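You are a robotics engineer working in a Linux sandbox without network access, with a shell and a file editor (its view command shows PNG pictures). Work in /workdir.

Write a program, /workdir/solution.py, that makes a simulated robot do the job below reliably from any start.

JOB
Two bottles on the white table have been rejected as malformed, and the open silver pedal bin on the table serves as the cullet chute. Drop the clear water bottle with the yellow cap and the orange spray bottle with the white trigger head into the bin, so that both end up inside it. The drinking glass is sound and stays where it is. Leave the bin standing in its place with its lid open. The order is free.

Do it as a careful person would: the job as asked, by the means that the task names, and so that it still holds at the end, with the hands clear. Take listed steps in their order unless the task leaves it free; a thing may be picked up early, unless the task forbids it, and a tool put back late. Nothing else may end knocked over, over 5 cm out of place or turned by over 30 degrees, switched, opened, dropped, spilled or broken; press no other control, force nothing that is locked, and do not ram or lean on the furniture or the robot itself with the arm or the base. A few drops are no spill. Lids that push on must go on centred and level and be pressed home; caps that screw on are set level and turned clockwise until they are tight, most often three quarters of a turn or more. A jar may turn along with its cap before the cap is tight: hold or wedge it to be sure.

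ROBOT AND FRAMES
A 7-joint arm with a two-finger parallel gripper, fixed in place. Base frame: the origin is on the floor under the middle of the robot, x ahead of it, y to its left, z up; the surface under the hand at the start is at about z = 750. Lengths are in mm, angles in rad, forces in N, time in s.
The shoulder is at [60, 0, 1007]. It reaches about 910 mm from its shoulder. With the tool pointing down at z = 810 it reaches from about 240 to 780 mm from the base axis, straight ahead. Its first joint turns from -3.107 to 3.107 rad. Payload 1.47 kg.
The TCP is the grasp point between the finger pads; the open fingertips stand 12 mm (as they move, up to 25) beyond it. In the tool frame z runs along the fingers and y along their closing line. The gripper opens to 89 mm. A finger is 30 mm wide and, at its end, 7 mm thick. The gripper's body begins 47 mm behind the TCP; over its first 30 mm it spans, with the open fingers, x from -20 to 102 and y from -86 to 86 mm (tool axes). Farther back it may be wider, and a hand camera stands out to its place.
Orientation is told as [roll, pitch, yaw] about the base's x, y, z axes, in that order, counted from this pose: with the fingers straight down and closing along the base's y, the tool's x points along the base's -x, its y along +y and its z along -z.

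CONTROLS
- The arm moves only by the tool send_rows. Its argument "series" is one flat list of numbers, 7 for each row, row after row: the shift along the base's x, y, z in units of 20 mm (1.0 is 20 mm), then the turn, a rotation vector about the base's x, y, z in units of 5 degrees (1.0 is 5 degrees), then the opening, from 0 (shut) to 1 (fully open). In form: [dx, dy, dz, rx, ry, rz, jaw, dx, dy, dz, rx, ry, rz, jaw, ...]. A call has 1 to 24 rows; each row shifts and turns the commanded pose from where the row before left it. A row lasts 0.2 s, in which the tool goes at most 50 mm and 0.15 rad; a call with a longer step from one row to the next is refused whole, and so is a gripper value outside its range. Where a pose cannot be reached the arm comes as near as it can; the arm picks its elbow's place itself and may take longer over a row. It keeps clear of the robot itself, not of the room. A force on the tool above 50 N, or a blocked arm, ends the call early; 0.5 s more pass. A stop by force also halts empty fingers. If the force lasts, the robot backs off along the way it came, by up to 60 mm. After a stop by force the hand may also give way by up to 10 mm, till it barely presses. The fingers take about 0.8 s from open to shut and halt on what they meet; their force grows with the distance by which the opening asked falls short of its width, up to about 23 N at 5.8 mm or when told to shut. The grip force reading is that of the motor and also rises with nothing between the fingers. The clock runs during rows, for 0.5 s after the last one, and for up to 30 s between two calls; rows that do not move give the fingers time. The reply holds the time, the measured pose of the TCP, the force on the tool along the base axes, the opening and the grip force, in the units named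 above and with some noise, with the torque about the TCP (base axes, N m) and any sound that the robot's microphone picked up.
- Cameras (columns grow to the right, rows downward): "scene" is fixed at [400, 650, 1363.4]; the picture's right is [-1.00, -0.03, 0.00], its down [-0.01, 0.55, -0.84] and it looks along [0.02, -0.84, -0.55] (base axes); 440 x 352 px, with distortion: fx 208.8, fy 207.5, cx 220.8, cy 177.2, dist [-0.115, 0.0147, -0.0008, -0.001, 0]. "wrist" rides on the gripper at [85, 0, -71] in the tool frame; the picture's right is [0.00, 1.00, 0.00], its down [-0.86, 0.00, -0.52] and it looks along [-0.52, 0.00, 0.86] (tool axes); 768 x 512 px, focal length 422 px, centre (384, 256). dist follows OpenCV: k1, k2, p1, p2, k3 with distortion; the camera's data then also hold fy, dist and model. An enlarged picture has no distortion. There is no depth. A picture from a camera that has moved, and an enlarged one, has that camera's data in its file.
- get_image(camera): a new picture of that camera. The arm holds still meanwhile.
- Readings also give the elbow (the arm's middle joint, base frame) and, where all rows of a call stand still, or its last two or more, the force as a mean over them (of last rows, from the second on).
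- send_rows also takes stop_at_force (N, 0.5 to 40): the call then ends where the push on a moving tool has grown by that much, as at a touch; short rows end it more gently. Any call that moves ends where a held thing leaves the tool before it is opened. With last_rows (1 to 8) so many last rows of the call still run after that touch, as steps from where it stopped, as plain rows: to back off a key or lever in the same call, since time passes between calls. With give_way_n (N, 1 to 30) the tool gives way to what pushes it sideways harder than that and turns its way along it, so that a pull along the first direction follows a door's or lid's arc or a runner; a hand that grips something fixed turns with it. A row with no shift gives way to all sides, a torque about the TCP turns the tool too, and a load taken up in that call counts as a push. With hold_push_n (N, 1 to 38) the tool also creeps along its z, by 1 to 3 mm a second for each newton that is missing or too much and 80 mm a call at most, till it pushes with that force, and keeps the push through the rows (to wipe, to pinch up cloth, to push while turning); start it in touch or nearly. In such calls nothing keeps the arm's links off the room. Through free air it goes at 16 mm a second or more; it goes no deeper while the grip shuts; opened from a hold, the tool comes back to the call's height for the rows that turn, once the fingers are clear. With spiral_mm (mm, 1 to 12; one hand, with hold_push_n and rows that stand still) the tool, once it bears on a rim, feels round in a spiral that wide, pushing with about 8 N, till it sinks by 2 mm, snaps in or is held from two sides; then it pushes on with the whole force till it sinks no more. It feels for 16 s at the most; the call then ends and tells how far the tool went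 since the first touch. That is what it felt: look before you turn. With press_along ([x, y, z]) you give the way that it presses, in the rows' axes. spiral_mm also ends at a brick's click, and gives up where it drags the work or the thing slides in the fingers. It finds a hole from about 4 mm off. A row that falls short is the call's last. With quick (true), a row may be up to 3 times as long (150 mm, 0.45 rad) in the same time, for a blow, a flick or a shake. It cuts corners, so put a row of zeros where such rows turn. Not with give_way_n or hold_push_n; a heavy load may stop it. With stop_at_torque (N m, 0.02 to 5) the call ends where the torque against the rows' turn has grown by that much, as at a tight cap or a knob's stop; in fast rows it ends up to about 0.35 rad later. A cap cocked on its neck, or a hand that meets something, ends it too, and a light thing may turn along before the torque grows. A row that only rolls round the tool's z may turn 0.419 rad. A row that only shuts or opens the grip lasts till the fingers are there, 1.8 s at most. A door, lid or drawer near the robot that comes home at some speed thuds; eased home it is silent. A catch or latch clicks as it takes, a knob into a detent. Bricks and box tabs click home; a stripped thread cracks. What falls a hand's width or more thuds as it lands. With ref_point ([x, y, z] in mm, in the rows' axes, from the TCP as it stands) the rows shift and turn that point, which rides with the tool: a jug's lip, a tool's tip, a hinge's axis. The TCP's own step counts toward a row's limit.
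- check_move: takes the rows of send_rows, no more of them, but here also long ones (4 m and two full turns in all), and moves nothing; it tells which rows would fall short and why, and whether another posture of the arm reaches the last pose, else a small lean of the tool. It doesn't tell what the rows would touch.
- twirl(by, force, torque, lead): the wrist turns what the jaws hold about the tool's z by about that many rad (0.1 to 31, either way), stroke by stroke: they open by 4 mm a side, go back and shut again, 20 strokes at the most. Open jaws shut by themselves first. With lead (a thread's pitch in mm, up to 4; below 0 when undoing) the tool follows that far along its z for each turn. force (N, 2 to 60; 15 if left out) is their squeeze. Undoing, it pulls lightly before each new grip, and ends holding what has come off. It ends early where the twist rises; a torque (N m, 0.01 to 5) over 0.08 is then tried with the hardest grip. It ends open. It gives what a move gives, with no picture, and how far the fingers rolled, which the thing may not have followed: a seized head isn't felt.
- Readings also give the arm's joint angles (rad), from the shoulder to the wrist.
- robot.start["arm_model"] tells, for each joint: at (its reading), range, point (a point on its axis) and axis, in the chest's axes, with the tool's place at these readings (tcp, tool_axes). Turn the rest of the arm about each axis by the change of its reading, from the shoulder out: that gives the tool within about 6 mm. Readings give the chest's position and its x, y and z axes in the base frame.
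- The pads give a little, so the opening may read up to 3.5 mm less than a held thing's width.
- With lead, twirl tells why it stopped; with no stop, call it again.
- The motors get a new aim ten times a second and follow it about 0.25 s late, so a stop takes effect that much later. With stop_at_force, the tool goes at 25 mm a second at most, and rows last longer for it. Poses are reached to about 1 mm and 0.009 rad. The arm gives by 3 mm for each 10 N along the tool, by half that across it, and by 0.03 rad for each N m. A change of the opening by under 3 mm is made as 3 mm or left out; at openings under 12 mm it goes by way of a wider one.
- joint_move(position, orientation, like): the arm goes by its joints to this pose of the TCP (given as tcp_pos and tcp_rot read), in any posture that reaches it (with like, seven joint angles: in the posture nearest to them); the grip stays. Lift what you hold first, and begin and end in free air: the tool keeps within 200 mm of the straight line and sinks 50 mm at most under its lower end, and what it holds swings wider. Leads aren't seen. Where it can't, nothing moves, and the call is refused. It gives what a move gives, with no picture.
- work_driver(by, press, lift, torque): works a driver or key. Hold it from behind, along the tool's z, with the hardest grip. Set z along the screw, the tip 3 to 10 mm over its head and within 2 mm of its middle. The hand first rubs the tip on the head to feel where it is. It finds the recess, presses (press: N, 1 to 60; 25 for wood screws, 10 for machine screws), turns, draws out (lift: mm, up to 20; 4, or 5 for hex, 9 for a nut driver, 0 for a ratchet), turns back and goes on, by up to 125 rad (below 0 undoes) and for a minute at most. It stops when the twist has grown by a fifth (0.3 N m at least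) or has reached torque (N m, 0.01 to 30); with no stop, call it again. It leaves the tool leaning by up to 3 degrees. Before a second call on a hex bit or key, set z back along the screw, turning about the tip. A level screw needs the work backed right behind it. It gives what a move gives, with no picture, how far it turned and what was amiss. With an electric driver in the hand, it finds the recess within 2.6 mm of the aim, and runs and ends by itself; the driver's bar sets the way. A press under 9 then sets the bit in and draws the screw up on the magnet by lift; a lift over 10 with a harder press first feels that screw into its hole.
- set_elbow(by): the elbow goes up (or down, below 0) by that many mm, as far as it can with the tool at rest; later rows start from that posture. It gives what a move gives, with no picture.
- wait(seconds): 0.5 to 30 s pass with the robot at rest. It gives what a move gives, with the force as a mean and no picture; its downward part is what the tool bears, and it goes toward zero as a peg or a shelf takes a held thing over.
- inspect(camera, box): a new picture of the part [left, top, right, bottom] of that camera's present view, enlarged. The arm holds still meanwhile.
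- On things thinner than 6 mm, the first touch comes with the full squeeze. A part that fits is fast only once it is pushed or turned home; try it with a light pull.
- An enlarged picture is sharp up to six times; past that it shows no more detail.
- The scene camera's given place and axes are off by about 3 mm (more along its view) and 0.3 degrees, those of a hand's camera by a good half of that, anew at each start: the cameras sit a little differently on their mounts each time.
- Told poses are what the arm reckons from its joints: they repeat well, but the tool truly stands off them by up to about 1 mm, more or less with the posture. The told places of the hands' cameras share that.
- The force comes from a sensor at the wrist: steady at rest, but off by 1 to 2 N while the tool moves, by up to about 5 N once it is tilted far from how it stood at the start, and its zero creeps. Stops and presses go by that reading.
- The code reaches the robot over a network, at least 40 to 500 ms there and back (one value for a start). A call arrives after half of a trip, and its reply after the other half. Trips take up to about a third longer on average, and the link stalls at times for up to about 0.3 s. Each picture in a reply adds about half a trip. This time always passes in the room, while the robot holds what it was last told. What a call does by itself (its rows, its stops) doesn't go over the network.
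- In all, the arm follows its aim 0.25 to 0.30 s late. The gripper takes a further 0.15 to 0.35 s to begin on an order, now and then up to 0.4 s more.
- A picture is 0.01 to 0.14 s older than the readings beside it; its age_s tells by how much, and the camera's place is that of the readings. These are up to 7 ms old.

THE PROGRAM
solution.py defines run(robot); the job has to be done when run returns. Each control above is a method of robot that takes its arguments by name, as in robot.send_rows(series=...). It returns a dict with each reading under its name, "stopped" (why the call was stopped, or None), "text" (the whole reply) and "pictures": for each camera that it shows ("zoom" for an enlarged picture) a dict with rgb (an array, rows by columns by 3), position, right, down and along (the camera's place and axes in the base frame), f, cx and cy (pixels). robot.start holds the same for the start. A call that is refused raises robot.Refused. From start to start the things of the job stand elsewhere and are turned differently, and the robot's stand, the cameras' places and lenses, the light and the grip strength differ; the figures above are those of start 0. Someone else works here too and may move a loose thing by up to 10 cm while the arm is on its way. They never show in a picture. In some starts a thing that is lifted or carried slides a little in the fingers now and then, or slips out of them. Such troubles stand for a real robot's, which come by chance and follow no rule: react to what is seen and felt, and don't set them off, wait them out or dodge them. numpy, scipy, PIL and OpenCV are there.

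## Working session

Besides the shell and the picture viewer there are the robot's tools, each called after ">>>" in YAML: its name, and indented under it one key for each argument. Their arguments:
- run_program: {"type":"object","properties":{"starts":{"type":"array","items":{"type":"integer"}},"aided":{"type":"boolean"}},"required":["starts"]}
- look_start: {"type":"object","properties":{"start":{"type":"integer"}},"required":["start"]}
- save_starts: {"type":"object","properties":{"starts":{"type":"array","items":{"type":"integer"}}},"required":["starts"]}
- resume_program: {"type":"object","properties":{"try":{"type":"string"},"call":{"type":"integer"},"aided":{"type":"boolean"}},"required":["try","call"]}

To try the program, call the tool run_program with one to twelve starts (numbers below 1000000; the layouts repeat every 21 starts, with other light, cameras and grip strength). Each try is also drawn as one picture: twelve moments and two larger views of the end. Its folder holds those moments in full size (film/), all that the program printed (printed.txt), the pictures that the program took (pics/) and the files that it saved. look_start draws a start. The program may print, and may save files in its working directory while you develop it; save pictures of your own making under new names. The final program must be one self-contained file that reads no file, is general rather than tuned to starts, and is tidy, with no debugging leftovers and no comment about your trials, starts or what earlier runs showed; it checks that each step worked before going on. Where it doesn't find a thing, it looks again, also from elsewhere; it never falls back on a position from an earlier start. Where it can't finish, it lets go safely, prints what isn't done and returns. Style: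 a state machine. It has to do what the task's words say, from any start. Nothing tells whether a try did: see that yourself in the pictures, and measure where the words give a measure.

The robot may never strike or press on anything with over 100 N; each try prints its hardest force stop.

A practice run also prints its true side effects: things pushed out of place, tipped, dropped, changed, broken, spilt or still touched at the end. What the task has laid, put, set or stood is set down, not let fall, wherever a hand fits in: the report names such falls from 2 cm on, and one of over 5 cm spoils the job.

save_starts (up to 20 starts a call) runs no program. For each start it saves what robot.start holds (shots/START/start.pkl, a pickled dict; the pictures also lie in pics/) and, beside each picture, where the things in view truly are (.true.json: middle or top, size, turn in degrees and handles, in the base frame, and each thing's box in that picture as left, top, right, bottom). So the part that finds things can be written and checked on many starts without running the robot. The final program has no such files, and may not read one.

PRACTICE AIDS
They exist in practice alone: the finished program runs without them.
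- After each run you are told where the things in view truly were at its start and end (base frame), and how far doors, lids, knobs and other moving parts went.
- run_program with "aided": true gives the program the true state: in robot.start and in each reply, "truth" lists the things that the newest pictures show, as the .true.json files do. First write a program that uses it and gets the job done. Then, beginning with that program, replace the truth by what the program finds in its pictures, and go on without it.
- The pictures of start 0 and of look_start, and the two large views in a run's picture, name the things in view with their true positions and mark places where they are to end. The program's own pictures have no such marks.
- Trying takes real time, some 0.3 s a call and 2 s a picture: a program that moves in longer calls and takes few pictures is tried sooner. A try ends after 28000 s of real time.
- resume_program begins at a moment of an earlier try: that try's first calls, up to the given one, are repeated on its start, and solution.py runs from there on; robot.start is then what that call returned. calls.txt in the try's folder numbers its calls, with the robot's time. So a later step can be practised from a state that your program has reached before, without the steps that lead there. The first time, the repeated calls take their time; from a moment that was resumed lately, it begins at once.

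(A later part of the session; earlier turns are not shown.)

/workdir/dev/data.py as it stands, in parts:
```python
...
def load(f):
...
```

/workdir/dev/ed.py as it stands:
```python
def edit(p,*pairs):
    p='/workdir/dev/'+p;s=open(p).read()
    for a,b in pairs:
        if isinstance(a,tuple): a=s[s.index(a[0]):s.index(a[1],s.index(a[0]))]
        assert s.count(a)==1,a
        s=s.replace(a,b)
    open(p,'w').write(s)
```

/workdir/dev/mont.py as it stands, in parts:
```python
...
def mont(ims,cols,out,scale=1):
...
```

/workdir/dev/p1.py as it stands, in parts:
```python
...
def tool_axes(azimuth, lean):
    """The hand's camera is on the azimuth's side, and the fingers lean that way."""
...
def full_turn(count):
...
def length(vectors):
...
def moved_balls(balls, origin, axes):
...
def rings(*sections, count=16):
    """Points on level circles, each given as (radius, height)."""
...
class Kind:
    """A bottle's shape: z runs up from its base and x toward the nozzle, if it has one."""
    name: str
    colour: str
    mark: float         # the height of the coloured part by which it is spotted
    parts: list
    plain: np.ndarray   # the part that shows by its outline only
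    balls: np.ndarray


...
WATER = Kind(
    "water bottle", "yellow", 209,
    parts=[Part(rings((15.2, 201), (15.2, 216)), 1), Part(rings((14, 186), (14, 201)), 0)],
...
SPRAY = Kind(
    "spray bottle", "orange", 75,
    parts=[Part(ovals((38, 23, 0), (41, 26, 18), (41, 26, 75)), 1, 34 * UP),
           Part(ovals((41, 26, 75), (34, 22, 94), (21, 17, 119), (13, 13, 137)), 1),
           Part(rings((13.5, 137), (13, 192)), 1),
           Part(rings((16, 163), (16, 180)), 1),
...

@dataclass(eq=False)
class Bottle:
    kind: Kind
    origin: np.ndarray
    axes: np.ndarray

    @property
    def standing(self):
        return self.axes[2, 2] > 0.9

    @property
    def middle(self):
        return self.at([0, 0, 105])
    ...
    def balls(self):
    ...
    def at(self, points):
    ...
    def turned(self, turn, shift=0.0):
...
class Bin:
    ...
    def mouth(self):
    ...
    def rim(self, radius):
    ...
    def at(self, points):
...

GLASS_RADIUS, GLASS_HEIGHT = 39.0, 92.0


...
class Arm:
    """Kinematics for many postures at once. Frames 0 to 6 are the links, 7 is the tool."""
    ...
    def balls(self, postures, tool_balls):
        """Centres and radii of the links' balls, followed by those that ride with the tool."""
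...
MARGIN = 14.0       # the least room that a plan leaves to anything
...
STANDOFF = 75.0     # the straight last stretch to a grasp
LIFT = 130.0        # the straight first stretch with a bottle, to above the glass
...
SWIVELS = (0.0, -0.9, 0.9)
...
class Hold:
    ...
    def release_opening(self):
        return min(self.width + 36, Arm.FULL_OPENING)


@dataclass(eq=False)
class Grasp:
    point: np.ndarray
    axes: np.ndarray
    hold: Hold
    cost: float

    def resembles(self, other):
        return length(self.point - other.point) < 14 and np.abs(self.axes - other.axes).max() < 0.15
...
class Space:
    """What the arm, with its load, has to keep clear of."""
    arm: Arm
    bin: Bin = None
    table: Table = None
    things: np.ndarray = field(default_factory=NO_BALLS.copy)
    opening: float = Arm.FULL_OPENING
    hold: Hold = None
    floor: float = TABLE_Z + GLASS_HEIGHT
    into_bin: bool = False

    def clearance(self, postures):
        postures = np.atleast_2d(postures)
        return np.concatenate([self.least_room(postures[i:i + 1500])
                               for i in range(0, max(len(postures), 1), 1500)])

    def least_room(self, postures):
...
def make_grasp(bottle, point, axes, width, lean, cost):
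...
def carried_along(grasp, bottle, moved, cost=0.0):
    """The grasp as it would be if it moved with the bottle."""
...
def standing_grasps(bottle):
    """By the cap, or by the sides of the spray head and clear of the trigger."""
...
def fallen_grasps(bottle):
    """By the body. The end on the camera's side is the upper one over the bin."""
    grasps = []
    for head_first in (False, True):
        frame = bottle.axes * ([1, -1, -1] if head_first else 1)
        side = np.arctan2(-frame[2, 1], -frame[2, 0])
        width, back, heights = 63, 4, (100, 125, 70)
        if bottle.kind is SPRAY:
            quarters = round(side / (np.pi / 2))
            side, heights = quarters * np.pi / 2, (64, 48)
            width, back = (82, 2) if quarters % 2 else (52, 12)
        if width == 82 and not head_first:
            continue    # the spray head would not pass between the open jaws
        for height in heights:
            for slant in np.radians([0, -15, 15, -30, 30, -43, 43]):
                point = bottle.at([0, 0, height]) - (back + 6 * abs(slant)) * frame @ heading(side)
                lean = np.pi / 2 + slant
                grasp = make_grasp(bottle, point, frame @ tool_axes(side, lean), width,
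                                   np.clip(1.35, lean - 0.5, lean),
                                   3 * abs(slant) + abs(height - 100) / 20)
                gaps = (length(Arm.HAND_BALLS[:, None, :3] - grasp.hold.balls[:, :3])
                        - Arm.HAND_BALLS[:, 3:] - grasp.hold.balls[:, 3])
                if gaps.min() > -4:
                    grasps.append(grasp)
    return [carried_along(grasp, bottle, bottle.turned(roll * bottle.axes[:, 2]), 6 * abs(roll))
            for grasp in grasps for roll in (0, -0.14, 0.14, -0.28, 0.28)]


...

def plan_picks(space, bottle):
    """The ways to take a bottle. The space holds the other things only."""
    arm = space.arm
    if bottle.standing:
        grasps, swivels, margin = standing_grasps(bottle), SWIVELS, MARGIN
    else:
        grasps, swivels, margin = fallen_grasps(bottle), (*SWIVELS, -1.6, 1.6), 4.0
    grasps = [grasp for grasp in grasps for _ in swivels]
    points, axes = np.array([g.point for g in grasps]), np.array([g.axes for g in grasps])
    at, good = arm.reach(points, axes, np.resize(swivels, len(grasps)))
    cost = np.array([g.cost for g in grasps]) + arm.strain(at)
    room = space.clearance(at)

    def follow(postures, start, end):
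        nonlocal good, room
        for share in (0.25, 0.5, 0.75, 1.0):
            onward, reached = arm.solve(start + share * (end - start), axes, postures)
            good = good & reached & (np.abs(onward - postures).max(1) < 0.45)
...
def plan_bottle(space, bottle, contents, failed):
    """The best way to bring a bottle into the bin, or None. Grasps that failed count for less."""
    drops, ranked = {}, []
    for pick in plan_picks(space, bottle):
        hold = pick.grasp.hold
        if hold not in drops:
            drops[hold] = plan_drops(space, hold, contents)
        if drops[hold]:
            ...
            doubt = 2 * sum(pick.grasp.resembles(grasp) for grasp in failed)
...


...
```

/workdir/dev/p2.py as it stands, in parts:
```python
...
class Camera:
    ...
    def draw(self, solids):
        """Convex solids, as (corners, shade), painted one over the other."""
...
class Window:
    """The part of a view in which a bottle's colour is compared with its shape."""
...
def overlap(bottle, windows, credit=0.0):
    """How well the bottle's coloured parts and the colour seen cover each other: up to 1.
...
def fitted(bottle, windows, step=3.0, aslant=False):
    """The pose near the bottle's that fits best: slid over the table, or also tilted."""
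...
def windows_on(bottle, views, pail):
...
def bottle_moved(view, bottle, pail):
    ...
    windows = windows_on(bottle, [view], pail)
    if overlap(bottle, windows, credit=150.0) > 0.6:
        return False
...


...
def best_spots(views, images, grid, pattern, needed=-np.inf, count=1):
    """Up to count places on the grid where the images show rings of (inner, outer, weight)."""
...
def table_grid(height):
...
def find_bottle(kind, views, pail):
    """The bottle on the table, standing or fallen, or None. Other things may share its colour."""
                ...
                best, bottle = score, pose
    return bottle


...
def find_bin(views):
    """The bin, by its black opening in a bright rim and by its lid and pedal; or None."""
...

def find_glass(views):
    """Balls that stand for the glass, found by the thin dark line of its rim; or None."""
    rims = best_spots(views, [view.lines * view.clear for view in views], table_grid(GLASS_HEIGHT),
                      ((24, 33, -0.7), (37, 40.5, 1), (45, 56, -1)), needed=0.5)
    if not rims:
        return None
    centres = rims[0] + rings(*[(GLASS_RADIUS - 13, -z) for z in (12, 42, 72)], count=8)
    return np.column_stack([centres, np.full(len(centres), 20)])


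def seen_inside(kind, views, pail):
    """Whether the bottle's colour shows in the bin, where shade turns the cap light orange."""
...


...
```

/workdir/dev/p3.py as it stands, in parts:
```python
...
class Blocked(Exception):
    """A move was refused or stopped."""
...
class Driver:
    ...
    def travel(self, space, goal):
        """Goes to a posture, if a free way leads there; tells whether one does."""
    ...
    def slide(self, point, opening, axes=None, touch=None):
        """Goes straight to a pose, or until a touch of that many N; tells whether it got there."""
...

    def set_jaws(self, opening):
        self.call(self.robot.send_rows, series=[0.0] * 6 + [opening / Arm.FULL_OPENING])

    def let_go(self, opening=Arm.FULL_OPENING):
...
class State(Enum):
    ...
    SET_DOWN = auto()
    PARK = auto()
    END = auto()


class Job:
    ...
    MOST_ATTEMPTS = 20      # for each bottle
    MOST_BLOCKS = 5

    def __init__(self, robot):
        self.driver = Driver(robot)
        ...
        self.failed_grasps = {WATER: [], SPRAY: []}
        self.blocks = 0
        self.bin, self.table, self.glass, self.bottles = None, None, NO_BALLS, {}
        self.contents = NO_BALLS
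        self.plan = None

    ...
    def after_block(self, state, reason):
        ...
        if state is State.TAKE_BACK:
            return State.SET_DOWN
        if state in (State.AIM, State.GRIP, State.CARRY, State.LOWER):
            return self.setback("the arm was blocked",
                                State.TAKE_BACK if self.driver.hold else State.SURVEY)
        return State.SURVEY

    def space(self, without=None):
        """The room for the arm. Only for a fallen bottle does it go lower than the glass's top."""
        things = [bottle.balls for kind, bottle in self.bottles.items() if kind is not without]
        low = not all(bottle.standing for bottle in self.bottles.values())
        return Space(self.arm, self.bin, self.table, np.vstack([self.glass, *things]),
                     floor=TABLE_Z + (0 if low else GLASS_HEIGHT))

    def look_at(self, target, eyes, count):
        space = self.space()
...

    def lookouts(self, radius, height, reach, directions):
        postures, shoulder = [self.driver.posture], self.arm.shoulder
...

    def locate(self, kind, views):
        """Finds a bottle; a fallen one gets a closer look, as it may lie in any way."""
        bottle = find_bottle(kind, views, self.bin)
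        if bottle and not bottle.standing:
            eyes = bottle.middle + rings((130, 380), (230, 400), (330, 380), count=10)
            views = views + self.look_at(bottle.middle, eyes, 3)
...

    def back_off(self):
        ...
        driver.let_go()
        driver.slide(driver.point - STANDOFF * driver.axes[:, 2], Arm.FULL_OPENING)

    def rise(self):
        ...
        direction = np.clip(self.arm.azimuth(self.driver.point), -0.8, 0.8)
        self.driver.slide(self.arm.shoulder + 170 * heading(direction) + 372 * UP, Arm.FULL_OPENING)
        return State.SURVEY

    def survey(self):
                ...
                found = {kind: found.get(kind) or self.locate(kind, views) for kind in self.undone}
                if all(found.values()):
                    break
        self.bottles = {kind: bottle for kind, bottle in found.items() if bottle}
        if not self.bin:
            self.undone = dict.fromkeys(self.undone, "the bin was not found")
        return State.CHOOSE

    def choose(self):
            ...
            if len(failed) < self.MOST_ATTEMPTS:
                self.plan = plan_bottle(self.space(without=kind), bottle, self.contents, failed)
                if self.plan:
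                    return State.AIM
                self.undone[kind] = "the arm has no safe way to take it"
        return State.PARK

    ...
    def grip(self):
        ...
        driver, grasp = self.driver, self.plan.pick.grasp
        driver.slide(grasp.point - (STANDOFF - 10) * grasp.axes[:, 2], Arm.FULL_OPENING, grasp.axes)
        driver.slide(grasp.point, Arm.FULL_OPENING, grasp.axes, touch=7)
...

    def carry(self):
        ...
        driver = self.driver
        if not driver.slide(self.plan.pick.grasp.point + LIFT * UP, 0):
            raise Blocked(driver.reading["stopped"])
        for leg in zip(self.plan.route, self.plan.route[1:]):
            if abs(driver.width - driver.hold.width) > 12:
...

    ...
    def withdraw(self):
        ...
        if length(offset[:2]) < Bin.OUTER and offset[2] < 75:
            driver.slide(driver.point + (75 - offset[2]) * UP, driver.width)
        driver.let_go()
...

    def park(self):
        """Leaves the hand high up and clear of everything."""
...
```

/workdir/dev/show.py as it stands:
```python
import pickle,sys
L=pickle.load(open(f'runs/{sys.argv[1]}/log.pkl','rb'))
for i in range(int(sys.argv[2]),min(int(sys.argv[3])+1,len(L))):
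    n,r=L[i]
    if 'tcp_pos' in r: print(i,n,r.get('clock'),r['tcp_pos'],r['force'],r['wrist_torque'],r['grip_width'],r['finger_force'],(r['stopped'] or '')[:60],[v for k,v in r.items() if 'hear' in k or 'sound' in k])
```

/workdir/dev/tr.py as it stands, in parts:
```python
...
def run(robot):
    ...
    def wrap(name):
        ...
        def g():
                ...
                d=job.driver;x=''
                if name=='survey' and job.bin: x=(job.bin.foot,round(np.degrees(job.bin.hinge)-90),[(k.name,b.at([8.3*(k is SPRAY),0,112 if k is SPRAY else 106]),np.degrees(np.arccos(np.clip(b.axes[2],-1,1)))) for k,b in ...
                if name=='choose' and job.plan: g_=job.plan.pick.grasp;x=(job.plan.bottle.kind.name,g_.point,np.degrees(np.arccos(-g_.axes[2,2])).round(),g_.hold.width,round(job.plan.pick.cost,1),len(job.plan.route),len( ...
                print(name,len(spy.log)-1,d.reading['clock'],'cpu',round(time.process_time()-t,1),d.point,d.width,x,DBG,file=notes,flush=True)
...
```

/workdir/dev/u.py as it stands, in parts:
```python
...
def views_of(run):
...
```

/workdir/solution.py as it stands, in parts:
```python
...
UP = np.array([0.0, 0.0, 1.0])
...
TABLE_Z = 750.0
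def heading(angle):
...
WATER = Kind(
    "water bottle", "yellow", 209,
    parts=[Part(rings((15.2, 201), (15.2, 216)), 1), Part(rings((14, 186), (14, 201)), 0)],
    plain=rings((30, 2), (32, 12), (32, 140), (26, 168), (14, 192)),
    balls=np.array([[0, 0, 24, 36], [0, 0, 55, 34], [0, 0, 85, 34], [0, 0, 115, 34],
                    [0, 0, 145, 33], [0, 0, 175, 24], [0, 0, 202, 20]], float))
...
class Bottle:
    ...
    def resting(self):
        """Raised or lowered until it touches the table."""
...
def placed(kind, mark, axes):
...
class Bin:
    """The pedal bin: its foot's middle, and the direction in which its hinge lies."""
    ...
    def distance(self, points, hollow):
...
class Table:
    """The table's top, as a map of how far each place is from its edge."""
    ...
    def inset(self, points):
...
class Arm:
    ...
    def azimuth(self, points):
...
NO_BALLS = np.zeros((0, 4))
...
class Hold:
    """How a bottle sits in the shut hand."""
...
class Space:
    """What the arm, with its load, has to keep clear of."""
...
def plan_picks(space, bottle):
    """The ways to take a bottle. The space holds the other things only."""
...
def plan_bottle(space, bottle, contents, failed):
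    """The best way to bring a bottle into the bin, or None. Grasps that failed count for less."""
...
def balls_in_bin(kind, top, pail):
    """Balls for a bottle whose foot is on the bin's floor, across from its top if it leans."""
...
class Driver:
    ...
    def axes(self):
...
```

View /workdir/runs/018_start59/film.png

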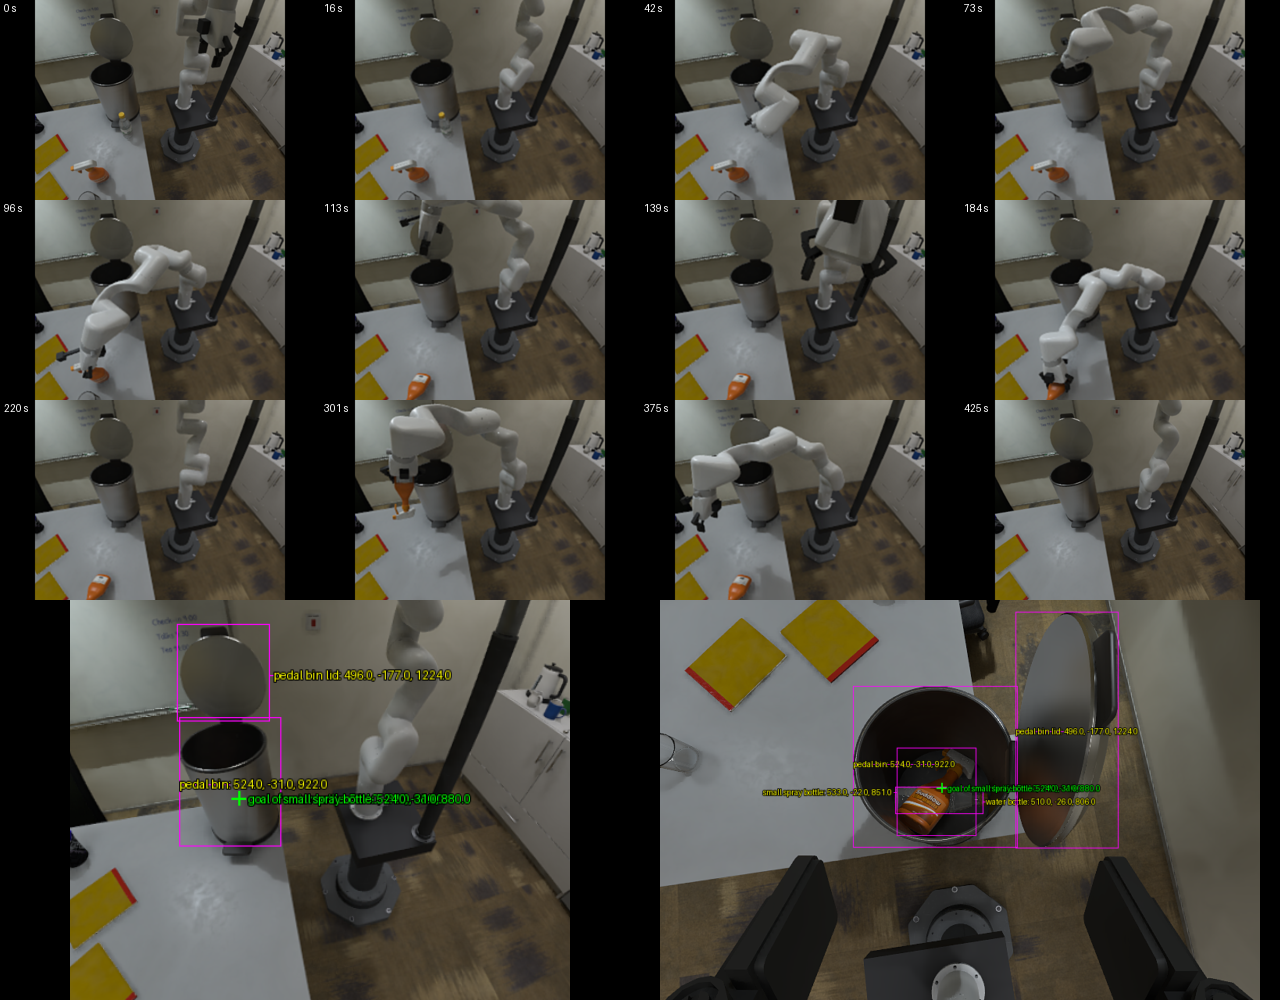

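```bash
cd /workdir; python3 dev/show.py 018_start59 22 31; echo; python3 dev/show.py 018_start59 49 55; echo; python3 dev/show.py 018_start59 139 154; echo; python3 dev/show.py 018_start57 85 94; python3 - <<'E'
import pickle
L=pickle.load(open('runs/018_start59/log.pkl','rb'))
print(L[53][1]['text'])
E
python3 - <<'E'
import sys;sys.path[:0]=['/workdir','/workdir/dev']
from u import *
V=views_of('018_start57')
idx=[i for i,v in enumerate(V) if v['phase']=='grip'];print(idx)
i=idx[2]
sv=[v['v'] for v in V[i-7:i-2]];p=find_bin(sv);b=find_bottle(SPRAY,sv,p);b=fitted(b,windows_on(b,[V[i-2]['v'],V[i-1]['v']],p))
ims=[]
for j in (i-1,i,idx[3]):
    v=V[j]['v'];w=Window(v,b,p);print(overlap(b,[w]),overlap(b,[w],150))
    solids = [(b.at(part.corners), part.shade) for part in b.kind.parts];anchors = b.at([part.anchor for part in b.kind.parts])
    dr=w.camera.draw([solids[k] for k in np.argsort(-length(anchors - w.camera.position))])
    ims+=[np.asarray(v.rgb),np.dstack([(v.colours['orange']*255).astype(np.uint8)]*3),cv2.resize(np.dstack([w.seen*255,w.clear*100,dr*255]).astype(np.uint8),(512,512))]
mont(ims,3,'/workdir/dev/o.png',.55)
E
```

```text
22 joint_move@aim 40.7 [484.5, 234.5, 1010.4] [0.6, 0.2, 0.1] [-0.02, 0.06, -0.07] 88.8 0.1  []
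24 send_rows@grip 42.3 [486.6, 229.1, 1003.3] [0.5, 0.1, 0.3] [0.01, 0.07, -0.06] 88.8 0.0  []
25 send_rows@grip 45.7 [498.6, 185.2, 956.6] [0.6, 0.4, 0.2] [-0.02, 0.07, -0.07] 88.8 0.1  []
27 send_rows@grip 48.4 [498.4, 184.7, 957.0] [1.2, 0.5, 0.5] [-0.05, 0.05, -0.06] 30.7 28.0  []
28 send_rows@carry 50.5 [497.9, 184.9, 1086.6] [0.7, 0.2, -5.5] [-0.02, 0.08, -0.07] 30.7 27.9  []
29 joint_move@carry 52.0 [529.7, 173.5, 1229.6] [0.4, -0.1, -5.6] [-0.04, 0.03, -0.02] 30.7 27.3  []
30 joint_move@carry 53.6 [517.6, 128.2, 1370.1] [0.2, 0.1, -5.0] [0.0, 0.02, -0.02] 30.7 27.7  []
31 joint_move@carry 55.6 [499.5, 2.4, 1363.0] [0.4, -0.1, -5.2] [0.01, 0.05, -0.03] 30.7 27.7  []

49 send_rows@grip 92.4 [628.3, 414.5, 1017.6] [-0.3, 0.0, -1.0] [0.02, -0.11, 0.01] 88.8 0.1  []
50 send_rows@grip 95.8 [660.1, 419.4, 962.6] [-0.1, 0.1, -0.5] [0.0, -0.04, 0.02] 88.8 0.1  []
52 send_rows@grip 98.9 [659.6, 419.2, 962.1] [0.1, -0.3, -0.7] [0.04, -0.05, 0.02] 24.1 28.1  []
53 send_rows@carry 101.0 [660.3, 420.5, 1073.9] [0.2, 0.0, -0.6] [0.03, -0.02, 0.02] 0.0 22.4 stopped in row 6: the held thing left the tool; the commande []
54 wait@withdraw 103.3 [660.3, 420.5, 1073.9] [0.2, 0.3, -0.6] [-0.02, -0.02, -0.01] 0.0 22.6  []
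55 send_rows@withdraw 105.5 [660.2, 420.5, 1073.9] [0.2, 0.2, -0.6] [0.0, -0.02, 0.0] 88.8 0.1  []

139 send_rows@grip 281.4 [658.0, 469.0, 797.3] [-0.1, -2.2, -1.0] [-0.04, 0.0, -0.09] 80.5 27.4  []
140 send_rows@carry 283.6 [658.6, 468.8, 926.3] [-0.5, 0.0, -6.5] [-0.07, 0.0, -0.03] 80.5 27.8  []
141 joint_move@carry 286.0 [650.1, 332.1, 1042.4] [-0.1, 0.2, -6.0] [-0.2, -0.03, 0.0] 80.5 27.0  []
142 joint_move@carry 287.5 [615.5, 139.5, 1185.6] [-0.2, 0.1, -6.2] [-0.18, 0.03, -0.01] 79.9 27.3  []
143 joint_move@carry 289.8 [497.3, -63.0, 1342.9] [0.5, 0.1, -5.1] [0.0, 0.11, -0.07] 79.9 27.6  []
144 joint_move@carry 291.5 [544.3, -57.9, 1303.6] [0.3, -0.1, -5.3] [0.1, 0.02, -0.07] 79.9 27.8  []
146 send_rows@lower 295.0 [543.6, -58.0, 1260.0] [0.1, 0.4, -2.4] [0.08, -0.08, -0.06] 79.9 27.9 stopped in row 3: the force on the tool changed by as much a []
147 joint_move@take_back 296.2 [546.3, -56.1, 1303.2] [0.5, -0.2, -4.9] [0.16, 0.03, -0.09] 79.9 28.0  []
148 joint_move@take_back 298.4 [497.1, -62.6, 1343.5] [0.2, 0.0, -5.2] [0.01, 0.1, -0.02] 79.9 27.2  []
149 joint_move@take_back 300.8 [615.8, 138.4, 1186.9] [0.5, 0.4, -5.5] [-0.16, 0.11, -0.06] 80.5 28.0  []
150 joint_move@take_back 302.4 [650.0, 331.3, 1043.2] [0.0, 0.2, -6.3] [-0.19, -0.01, 0.0] 80.5 27.5  []
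151 joint_move@take_back 304.8 [658.0, 469.5, 926.6] [-0.6, 0.0, -5.3] [0.08, -0.03, 0.0] 80.5 27.7  []
152 send_rows@set_down 311.1 [658.1, 470.1, 799.8] [0.0, 0.8, -1.0] [0.15, -0.07, 0.04] 80.5 27.7 stopped in row 7: the force on the tool changed by as much a []
153 send_rows@set_down 312.5 [658.1, 470.0, 799.8] [-0.1, 0.0, -1.0] [0.07, -0.02, 0.01] 88.8 0.0  []
154 send_rows@set_down 314.3 [651.3, 429.7, 863.1] [-0.4, 0.0, -1.0] [0.09, -0.05, -0.01] 88.8 0.0  []

85 joint_move@aim 149.3 [609.8, 320.9, 1079.5] [-0.8, -0.5, 1.1] [0.16, 0.04, 0.02] 88.8 0.0  []
87 joint_move@aim 151.3 [633.3, 329.8, 1000.1] [-0.9, -0.6, 1.4] [0.17, 0.05, 0.04] 88.8 0.1  []
89 send_rows@grip 152.6 [641.2, 322.3, 994.4] [-0.8, -0.4, 1.3] [0.14, 0.04, 0.01] 88.8 0.1  []
90 send_rows@grip 156.6 [671.8, 274.3, 961.1] [-0.9, -0.5, 1.2] [0.14, 0.04, 0.03] 88.8 0.1  []
92 send_rows@grip 157.7 [671.8, 274.3, 961.3] [-0.8, -0.6, 1.4] [0.16, 0.05, 0.03] 88.8 0.0  []
93 send_rows@grip 159.2 [637.3, 329.3, 998.7] [-0.9, -0.6, 1.3] [0.16, 0.05, 0.05] 88.8 0.0  []
94 joint_move@survey 161.5 [497.3, 400.4, 1211.2] [-0.7, -0.4, 0.8] [0.09, 0.0, 0.0] 88.8 0.0  []
clock: 101.0
tcp_pos: [660.3, 420.5, 1073.9]
tcp_rot: [-0.002, 0.525, -2.963]
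force: [0.2, 0.0, -0.6]
wrist_torque: [0.03, -0.02, 0.02]
grip_width: 0.0
finger_force: 22.4
joint angles: [0.721, 0.581, -0.073, 1.122, -0.237, 0.983, 0.576]
elbow: [215.9, 131.8, 1223.0]
joints allow a turn about the tool's z of: [2.618, -3.84]
chest position: [0.1, -0.1, 1007.2]
chest axes: [[1.0, 0.0, 0.0], [0.0, 1.0, 0.0], [0.0, 0.0, 1.0]]
stopped in row 6: the held thing left the tool; the commanded pose is now the measured one
[7, 13, 25, 33]
0.79592836 0.86467594
0.19314693 0.56545633
0.30978632 0.6292003
```

View /workdir/dev/o.png

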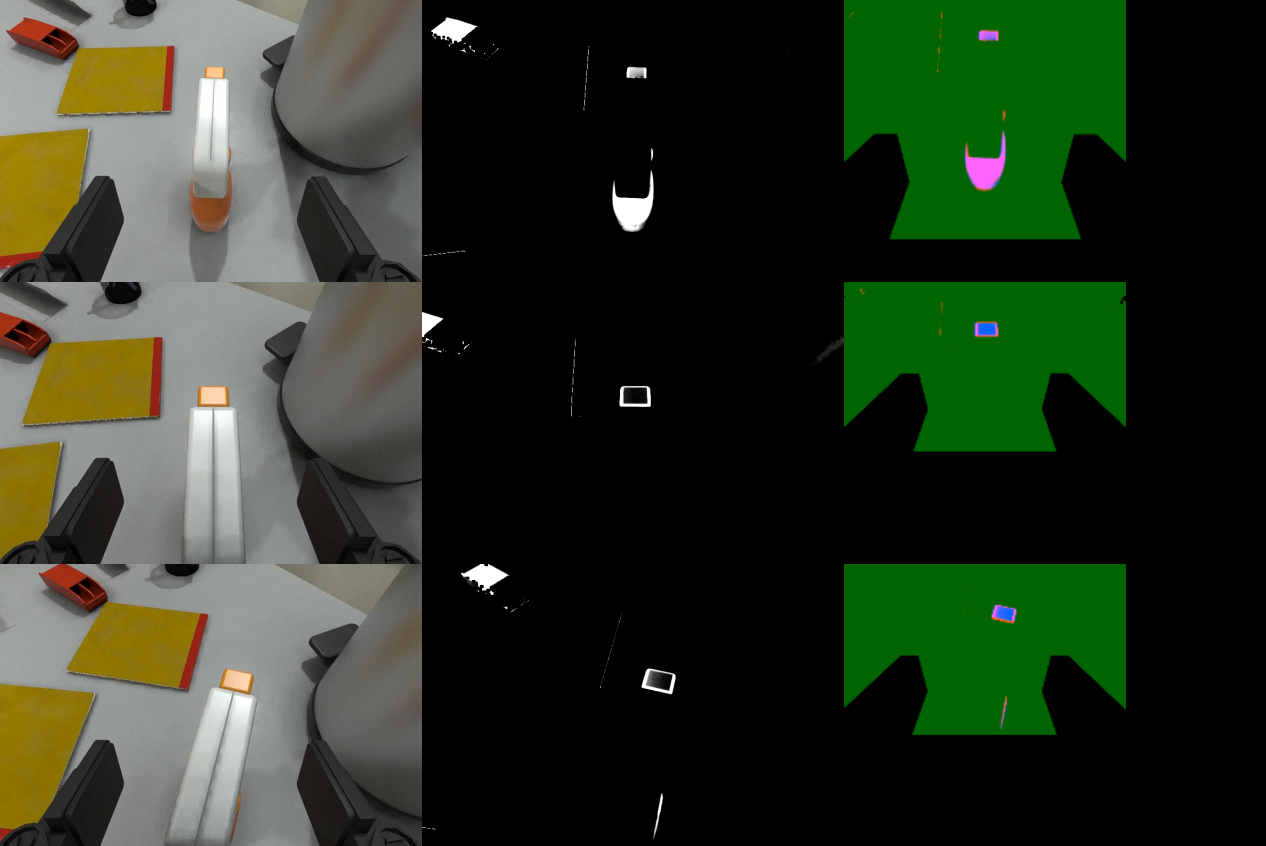

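```bash
cd /workdir/dev; cat t4.py; python3 - <<'E'
from ed import edit
edit('p2.py',("credit=150.0","credit=250.0"))
edit('p1.py',
('''    parts: list
''','''    balance: float      # the height of its centre of mass
    parts: list
'''),
('"water bottle", "yellow", 209,','"water bottle", "yellow", mark=209, balance=95,'),
('"spray bottle", "orange", 75,','"spray bottle", "orange", mark=75, balance=72,'),
(('                grasp = make_grasp(bottle, point, frame @','    return [carried_along(grasp, bottle, bottle.turned(roll'),
'''                overhang = (bottle.kind.balance - height) * (1 if head_first else -1)
                grasp = make_grasp(bottle, point, frame @ tool_axes(side, lean), width,
                                   np.clip(1.35, lean - 0.5, lean),
                                   3 * abs(slant) + abs(overhang) / 20)
                if grasp.hold.clears_hand():
                    grasps.append(replace(grasp, hold=grasp.hold.sagging(overhang)))
'''),
('''        return min(self.width + 36, Arm.FULL_OPENING)
''','''        return min(self.width + 36, Arm.FULL_OPENING)

    def clears_hand(self):
        apart = length(Arm.HAND_BALLS[:, None, :3] - self.balls[:, :3])
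        return (apart - Arm.HAND_BALLS[:, 3:] - self.balls[:, 3]).min() > -4

    def sagging(self, overhang):
        """With room for the bottle to turn between the pads, if its weight is beside them."""
        turn = Rotation.from_euler("y", np.clip(overhang / 30, -0.45, 0.45)).as_matrix()
        return replace(self, balls=np.vstack([self.balls, moved_balls(self.balls, 0, turn)]))
'''))
E
cd ..; bash dev/mk.sh
```

```text
import sys,time,pickle;sys.path.insert(0,'dev')
from t1 import *
G=pickle.load(open('dev/glass.pkl','rb'))
def cases(layouts,n):
  for i in layouts:
    rng=np.random.default_rng(i);arm=Arm(start(i));pail,w,s=mk(things(i))
    c=np.r_[G[i],842.]+rings(*[(GLASS_RADIUS-13,-z) for z in(12,42,72)],count=8);glass=np.column_stack([c,np.full(len(c),20)])
    edge=min(pail.foot[0]-170,w.origin[0]-90,s.origin[0]-90);k=0
    while k<n:
        p=s.origin+rng.uniform(0,.6)*(pail.foot-s.origin);a=rng.uniform(0,7);p=p+rng.uniform(60,240)*heading(a)
        roll=rng.choice([90,270,90,270,90,270,180]);tilt=95 if roll!=180 else 90
        b=placed(SPRAY,p,Rotation.from_euler('zyz',[roll,tilt,np.degrees(a)+rng.normal()*50],degrees=True).as_matrix()).resting()
        B=b.balls
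        if p[0]<edge or (pail.distance(B[:,:3],False)-B[:,3]).min()<-4 or (length(B[:,None,:3]-glass[:,:3])-B[:,3:]-20).min()<-8: continue
        k+=1;yield i,Space(arm,pail,glass,floor=TABLE_Z),b,roll
if __name__=='__main__':
  ok=n=0
  for i,sp,b,roll in cases([i for i in sorted(G) if i%2==int(sys.argv[1])],14):
    P=plan_picks(sp,b);n+=1;ok+=bool(P)
    if not P:
        m=b.at([0,0,56]);r=length((m-sp.arm.shoulder)[:2]);ang=np.degrees(np.arctan2(b.axes[1,2],b.axes[0,2])-sp.arm.azimuth(m))
        far=Bin(np.array([3000,0,750.]),0)
        print(i,roll,f'r {r:.0f} ang {(ang+180)%360-180:.0f} bin {length((m-sp.bin.foot)[:2]):.0f} glass {length(m[:2]-G[i]):.0f}','ok w/o glass' if plan_picks(replace(sp,things=NO_BALLS),b) else 'ok w/o bin' if plan_picks(replace(sp,bin=far,things=NO_BALLS),b) else 'reach')
  print(ok,n)
```

```bash
cd /workdir; cat > dev/t5.py <<'E'
import sys;sys.path[:0]=['/workdir','/workdir/dev']
import pickle,time
from solution import *
import solution as N
from multiprocessing import Pool
if 'nosag' in sys.argv: Hold.sagging=lambda s,o:s
S=pickle.load(open('/workdir/dev/scenes.pkl','rb'))
def one(i):
    s=S[i];rng=np.random.default_rng(i);arm=Arm(s['start']);pail=Bin(*s['bin']);T=Table(s['table']);o=s['bottles'][1][0];glass=s['glass'];out=[]
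    while len(out)<3:
        p=o+rng.uniform(0,.6)*(pail.foot-o);a=rng.uniform(0,7);p=p+165*heading(a)
        b=placed(SPRAY,p,Rotation.from_euler('zyz',[rng.choice([90,270]),95,np.degrees(a)+rng.normal()*20],degrees=True).as_matrix()).resting();B=b.balls
        if T.inset(p[None])[0]<30 or (pail.distance(B[:,:3],False)-B[:,3]).min()<-4 or (length(B[:,None,:3]-glass[:,:3])-B[:,3:]-20).min()<-8: continue
        sp=Space(arm,pail,T,glass,floor=TABLE_Z);c=balls_in_bin(WATER,pail.foot+60*heading(rng.uniform(0,7))+235*UP,pail)
        t=time.process_time();P=plan_bottle(sp,b,c,[]);out.append((bool(plan_picks(sp,b)),bool(P),round(time.process_time()-t)))
    return out
with Pool(2) as P: R=P.map(one,sorted(S))
R=np.array(R).reshape(-1,3);print(R.mean(0),R[:,2].max())
E
export OMP_NUM_THREADS=1 OPENBLAS_NUM_THREADS=1; python3 dev/t5.py
```

```text
[ 0.8  0.8 11. ] 22
```

```bash
cd /workdir; cat > dev/t6.py <<'E'
import sys;sys.path[:0]=['/workdir','/workdir/dev']
import pickle,time
from solution import *
from multiprocessing import Pool
S=pickle.load(open('/workdir/dev/scenes.pkl','rb'))
def one(i):
    s=S[i];rng=np.random.default_rng(i);arm=Arm(s['start']);pail=Bin(*s['bin']);T=Table(s['table']);o=s['bottles'][1][0];glass=s['glass'];out=[]
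    while len(out)<8:
        p=o+rng.uniform(0,.6)*(pail.foot-o);a=rng.uniform(0,7);p=p+165*heading(a)
        b=placed(SPRAY,p,Rotation.from_euler('zyz',[rng.choice([90,270]),95,np.degrees(a)+rng.normal()*20],degrees=True).as_matrix()).resting();B=b.balls
        if T.inset(p[None])[0]<30 or (pail.distance(B[:,:3],False)-B[:,3]).min()<-4 or (length(B[:,None,:3]-glass[:,:3])-B[:,3:]-20).min()<-8: continue
        sp=Space(arm,pail,T,glass,floor=TABLE_Z);P=plan_picks(sp,b);out.append(bool(P))
        if not P:
            m=b.at([0,0,56]);r=length((m-sp.arm.shoulder)[:2]);ang=np.degrees(np.arctan2(b.axes[1,2],b.axes[0,2])-sp.arm.azimuth(m));far=Bin(np.array([3000,0,750.]),0)
            print(i,f'r {r:.0f} ang {(ang+180)%360-180:.0f} bin {length((m-sp.bin.foot)[:2]):.0f} glass {length(m[:2]-glass[:,:2].mean(0)):.0f}','ok w/o glass' if plan_picks(replace(sp,things=NO_BALLS),b) else 'ok w/o bin' if plan_picks(replace(sp,bin=far,things=NO_BALLS),b) else 'reach',flush=True)
    return out
with Pool(2) as P: R=P.map(one,sorted(S))
print(np.mean(R))
E
export OMP_NUM_THREADS=1 OPENBLAS_NUM_THREADS=1; python3 dev/t6.py
```

```text
4 r 644 ang -34 bin 182 glass 446 ok w/o bin
4 r 772 ang -82 bin 503 glass 138 reach
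4 r 891 ang 12 bin 731 glass 173 reach
5 r 533 ang -32 bin 212 glass 412 ok w/o bin
2 r 819 ang 65 bin 738 glass 243 reach
6 r 687 ang -5 bin 286 glass 219 ok w/o bin
6 r 654 ang 1 bin 269 glass 217 ok w/o bin
6 r 634 ang 10 bin 244 glass 239 ok w/o bin
6 r 380 ang -147 bin 172 glass 428 ok w/o bin
7 r 408 ang -139 bin 217 glass 371 ok w/o bin
8 r 820 ang 53 bin 798 glass 156 reach
8 r 892 ang -41 bin 831 glass 114 reach
16 r 420 ang 36 bin 459 glass 113 ok w/o glass
13 r 736 ang -82 bin 479 glass 110 ok w/o glass
15 r 424 ang -168 bin 180 glass 487 ok w/o bin
18 r 585 ang -10 bin 203 glass 409 ok w/o bin
20 r 657 ang -35 bin 336 glass 85 ok w/o glass
20 r 638 ang -2 bin 236 glass 199 ok w/o bin
20 r 649 ang -39 bin 300 glass 124 ok w/o glass
0.88125
```

```bash
cd /workdir; ls runs/016_start38/film; python3 - <<'E'
import sys;sys.path[:0]=['/workdir','/workdir/dev']
from u import *
import glob
F=sorted(glob.glob('runs/016_start38/film/*.png'))
ims=[cv2.imread(f)[...,::-1] for f in F];print([i.shape for i in ims])
mont([i[230:352,0:200] for i in ims if i.shape[0]==352],4,'dev/o.png',2)
V=views_of('016_start38')
for i in range(len(V)-7,len(V)-3):
    g=find_glass([V[i]['v']]*2);print(V[i]['phase'],V[i]['reply']['clock'],None if g is None else g[:,:2].mean(0))
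E
grep -il tumbler shots/*/pics/*.true.json | head -3
```

```text
00_0s.png
01_17s.png
02_42s.png
03_62s.png
04_80s.png
05_99s.png
06_128s.png
07_156s.png
08_184s.png
09_233s.png
10_292s.png
11_333s.png
[(400, 640, 3), (400, 640, 3), (400, 640, 3), (400, 640, 3), (400, 640, 3), (400, 640, 3), (400, 640, 3), (400, 640, 3), (400, 640, 3), (400, 640, 3), (400, 640, 3), (400, 640, 3)]Traceback (most recent call last):
  File "<stdin>", line 6, in <module>
  File "/workdir/dev/mont.py", line 4, in mont
    h=max(i.shape[0] for i in ims);w=max(i.shape[1] for i in ims)
ValueError: max() iterable argument is empty
```

View /workdir/dev/o.png

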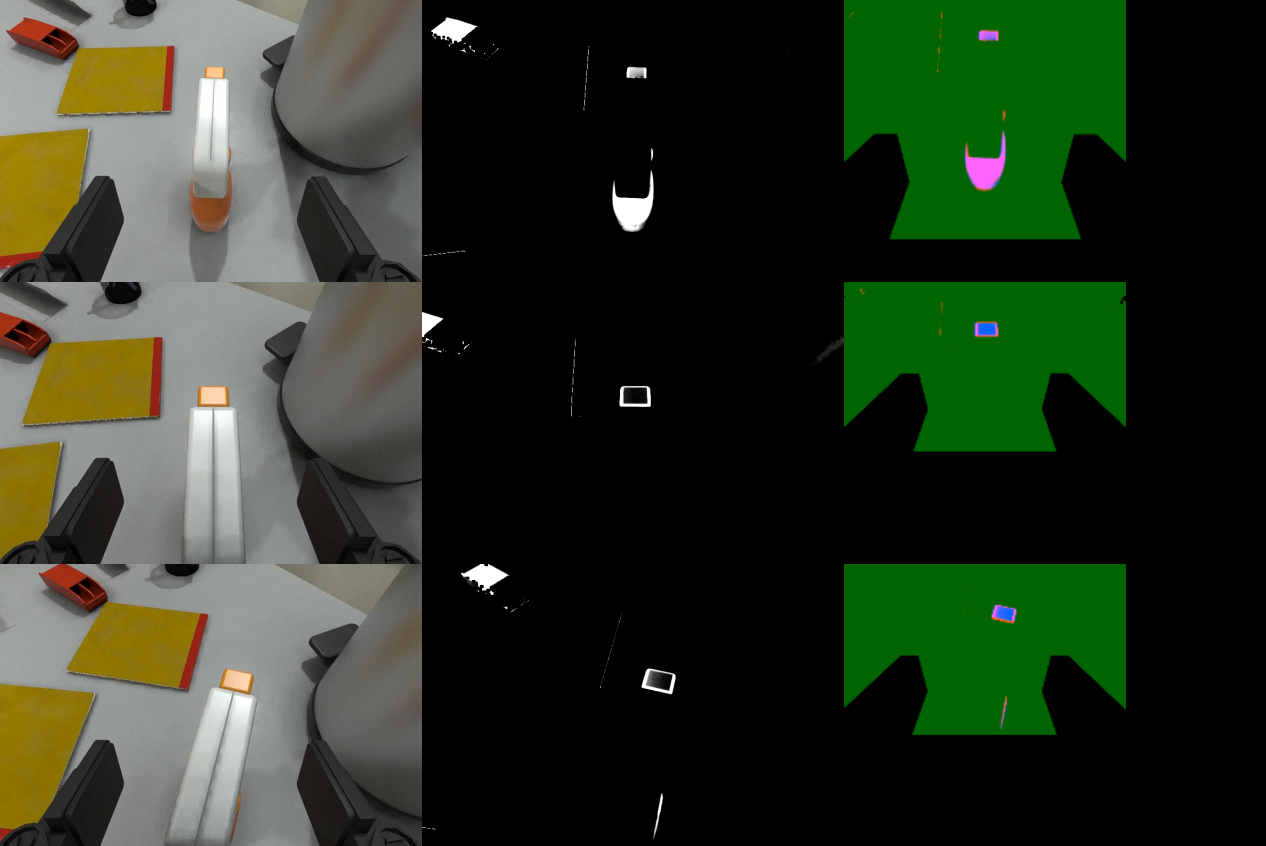

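```bash
cd /workdir; python3 - <<'E'
import sys;sys.path[:0]=['/workdir','/workdir/dev']
from u import *
import glob
F=sorted(glob.glob('runs/016_start38/film/*.png'))
ims=[cv2.imread(f)[...,::-1] for f in F]
mont([ims[k][270:400,100:330] for k in (0,6,7,9,10,11)],3,'dev/o.png',1.5)
V=views_of('016_start38')
for i in range(len(V)-7,len(V)-3):
    g=find_glass([V[i]['v']]*2);print(V[i]['phase'],V[i]['reply']['clock'],None if g is None else g[:,:2].mean(0))
E
```

```text
survey 278.2 None
aim 295.8 [717.5 550. ]
aim 298.2 None
grip 303.1 None
```

View /workdir/dev/o.png

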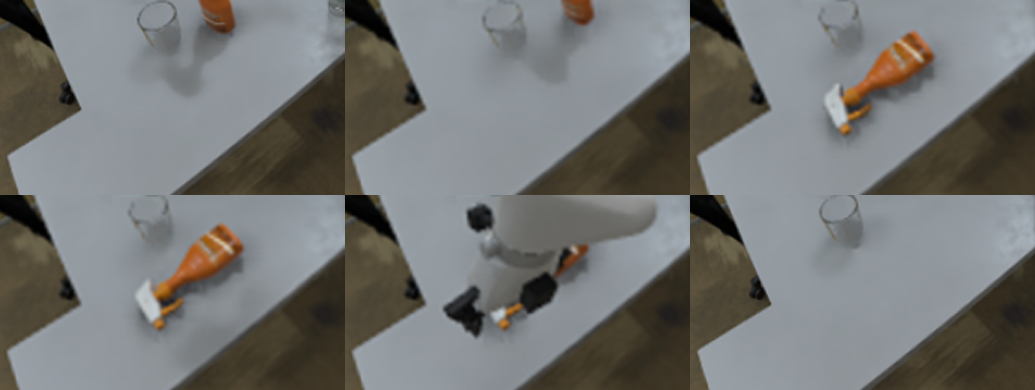

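```bash
cd /workdir/dev; python3 - <<'E'
from ed import edit
edit('p1.py',
('''GLASS_RADIUS, GLASS_HEIGHT = 39.0, 92.0
''','''@dataclass(eq=False)
class Glass:
    """The drinking glass, by the middle of its rim."""
    mouth: np.ndarray

    RADIUS, HEIGHT = 39.0, 92.0

    @property
    def balls(self):
        centres = self.mouth + rings(*[(self.RADIUS - 13, -z) for z in (12, 42, 72)], count=8)
        return np.column_stack([centres, np.full(len(centres), 20)])
'''),
("floor: float = TABLE_Z + GLASS_HEIGHT","floor: float = TABLE_Z + Glass.HEIGHT"),
('''@dataclass(eq=False)
class Pick:''','''def rim_grasps(glass):
    """By the wall, with one finger inside."""
    frames = [(tool_axes(azimuth, lean), lean) for azimuth in full_turn(16) for lean in (0, 0.3, 0.6)]
    return [Grasp(glass.mouth - 6 * UP + axes @ [0, side * (Glass.RADIUS - 2), -15], axes, None, lean)
            for axes, lean in frames for side in (-1, 1)]


@dataclass(eq=False)
class Pick:'''),
(('def plan_picks(','    grasps = [grasp for grasp in grasps for _ in swivels]'),'''def plan_picks(space, grasps, swivels=SWIVELS, margin=MARGIN):
    """The ways to come to these grasps and to lift. The space holds the other things only."""
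    arm = space.arm
'''),
('''    drops, ranked = {}, []
    for pick in plan_picks(space, bottle):
''','''    if bottle.standing:
        picks = plan_picks(space, standing_grasps(bottle))
    else:
        picks = plan_picks(space, fallen_grasps(bottle), (*SWIVELS, -1.6, 1.6), margin=4.0)
    drops, ranked = {}, []
    for pick in picks:
'''))
edit('p2.py',
(('def find_glass(','def seen_inside'),'''def find_glass(views):
    """The glass, by the thin dark line of its rim; or None."""
    rims = best_spots(views, [view.lines * view.clear for view in views], table_grid(Glass.HEIGHT),
                      ((24, 33, -0.7), (37, 40.5, 1), (45, 56, -1)), needed=0.5)
    return Glass(rims[0]) if rims else None


'''))
edit('p3.py',
('''    def set_jaws(self''','''    def move(self, point, opening, axes=None):
        """Goes straight to a pose, where nothing should be in the way."""
        if not self.slide(point, opening, axes):
            raise Blocked(self.reading["stopped"])

    def set_jaws(self'''),
('''    PARK = auto()
''','''    CHECK_GLASS = auto()
    RETURN_GLASS = auto()
    PARK = auto()
'''),
('''    MOST_BLOCKS = 5
''','''    MOST_BLOCKS = 5
    MOST_RETURNS = 2        # of the glass
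'''),
('''        self.blocks = 0
        self.bin, self.table, self.glass, self.bottles = None, None, NO_BALLS, {}
        self.contents = NO_BALLS
''','''        self.blocks = self.returns = 0
        self.bin = self.table = self.glass = self.glass_home = None
        self.bottles, self.contents = {}, NO_BALLS
        self.toppled = False
'''),
('''            return State.SET_DOWN
        if state in (State.AIM''','''            return State.SET_DOWN
        if state is State.WITHDRAW:
            return State.CHECK
        if state in (State.AIM'''),
(('    def space(self','    def look_at'),'''    def space(self, without=None):
        """The room for the arm. Until a bottle has toppled, it stays above the glass's height."""
        things = [thing.balls for thing in (self.glass, *self.bottles.values())
                  if thing and thing is not without]
        return Space(self.arm, self.bin, self.table, np.vstack([NO_BALLS, *things]),
                     floor=TABLE_Z + (0 if self.toppled else Glass.HEIGHT))

'''),
('''    def lookouts(''','''    def look_closely(self, target):
        return self.look_at(target, target + rings((130, 380), (230, 400), (330, 380), count=10), 3)

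    def lookouts('''),
(('            eyes = bottle.middle + rings','        return bottle\n'),'''            views += self.look_closely(bottle.middle)
            bottle = find_bottle(kind, views, self.bin)
            self.toppled = True
'''),
('''"""Finds a bottle; a fallen one gets a closer look, as it may lie in any way."""''','''"""Finds a bottle. A fallen one may lie in any way, so closer views of it are added."""'''),
('''        driver.slide(driver.point - STANDOFF * driver.axes[:, 2], Arm.FULL_OPENING)''','''        driver.move(driver.point - STANDOFF * driver.axes[:, 2], Arm.FULL_OPENING)'''),
('self.driver.slide(self.arm.shoulder + 170','self.driver.move(self.arm.shoulder + 170'),
('''                if all(found.values()):
                    break
''','''                self.glass = find_glass(views) or self.glass
                if self.glass and all(found.values()):
                    break
'''),
('''        if not self.bin:
            self.undone =''','''        if not self.toppled:
            self.glass_home = self.glass
        if not self.bin:
            self.undone ='''),
('self.space(without=kind)','self.space(without=bottle)'),
('''                self.undone[kind] = "the arm has no safe way to take it"
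        return State.PARK''','''                self.undone[kind] = "the arm has no safe way to take it"
        return State.CHECK_GLASS if self.toppled and self.glass_home else State.PARK'''),
('driver.slide(grasp.point - (STANDOFF - 10)','driver.move(grasp.point - (STANDOFF - 10)'),
('''        if not driver.slide(self.plan.pick.grasp.point + LIFT * UP, 0):
            raise Blocked(driver.reading["stopped"])
''','''        driver.move(self.plan.pick.grasp.point + LIFT * UP, 0)
'''),
('driver.slide(driver.point + (75 - offset[2])','driver.move(driver.point + (75 - offset[2])'),
('''    def park(self):''','''    def check_glass(self):
        """Sees whether a toppling bottle has pushed the glass out of its place."""
        glass = find_glass(self.look_closely(self.glass.mouth))
        if glass is None:
            print("Not done: the glass was not seen upright after a bottle had toppled.")
            return State.PARK
        self.glass = glass
        shift = length(glass.mouth - self.glass_home.mouth)
        if shift < 42:
            return State.PARK
        if shift < 200 and self.returns < self.MOST_RETURNS:
            return State.RETURN_GLASS
        print(f"Not done: the glass stands {shift:.0f} mm from its place.")
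        return State.PARK

    def return_glass(self):
        """Takes the glass by its wall, just off the table, and sets it down where it stood."""
        driver, opening = self.driver, 36.0
        self.returns += 1
        space = replace(self.space(without=self.glass), opening=opening)
        picks = plan_picks(space, rim_grasps(self.glass))
        pick = min(picks, key=lambda pick: pick.cost, default=None)
        if pick and driver.travel(self.space(), pick.before):
            driver.set_jaws(opening)
            if driver.slide(pick.grasp.point, opening, pick.grasp.axes, touch=4):
                goal = driver.point + self.glass_home.mouth - self.glass.mouth
                driver.set_jaws(0)
                driver.slide(driver.point + 8 * UP, 0)
                driver.slide(goal + 8 * UP, 0, touch=5)
                driver.slide(driver.point - 8 * UP, 0, touch=6)
                driver.let_go(opening)
            driver.move(driver.point + STANDOFF * UP, opening)
        return State.CHECK_GLASS

    def park(self):'''))
edit('tr.py',("job.glass[:,:2].mean(0) if len(job.glass) else None","job.glass and job.glass.mouth[:2]"),
("                if name=='choose'","                if name=='check_glass': x=job.glass.mouth,job.glass_home.mouth\n                if name=='choose'"))
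E
cat > h_glass.py <<'E'
def HOOK(job):
    """Pretends that the glass had stood 60 mm away."""
    old=job.choose;done=[]
    def choose():
        if not job.undone and not done:
            done.append(1);job.toppled=True
            c=[job.glass.mouth+60*heading(a) for a in np.random.default_rng(int(job.glass.mouth[0])).uniform(0,7,3)]
            job.glass_home=Glass(c[np.argmax(job.table.inset(np.array(c)))])
        return old()
    job.choose=choose
E
cd ..; bash dev/mk.sh h_glass.py; grep -n "GLASS_" solution.py
```

```text
(no output)
```

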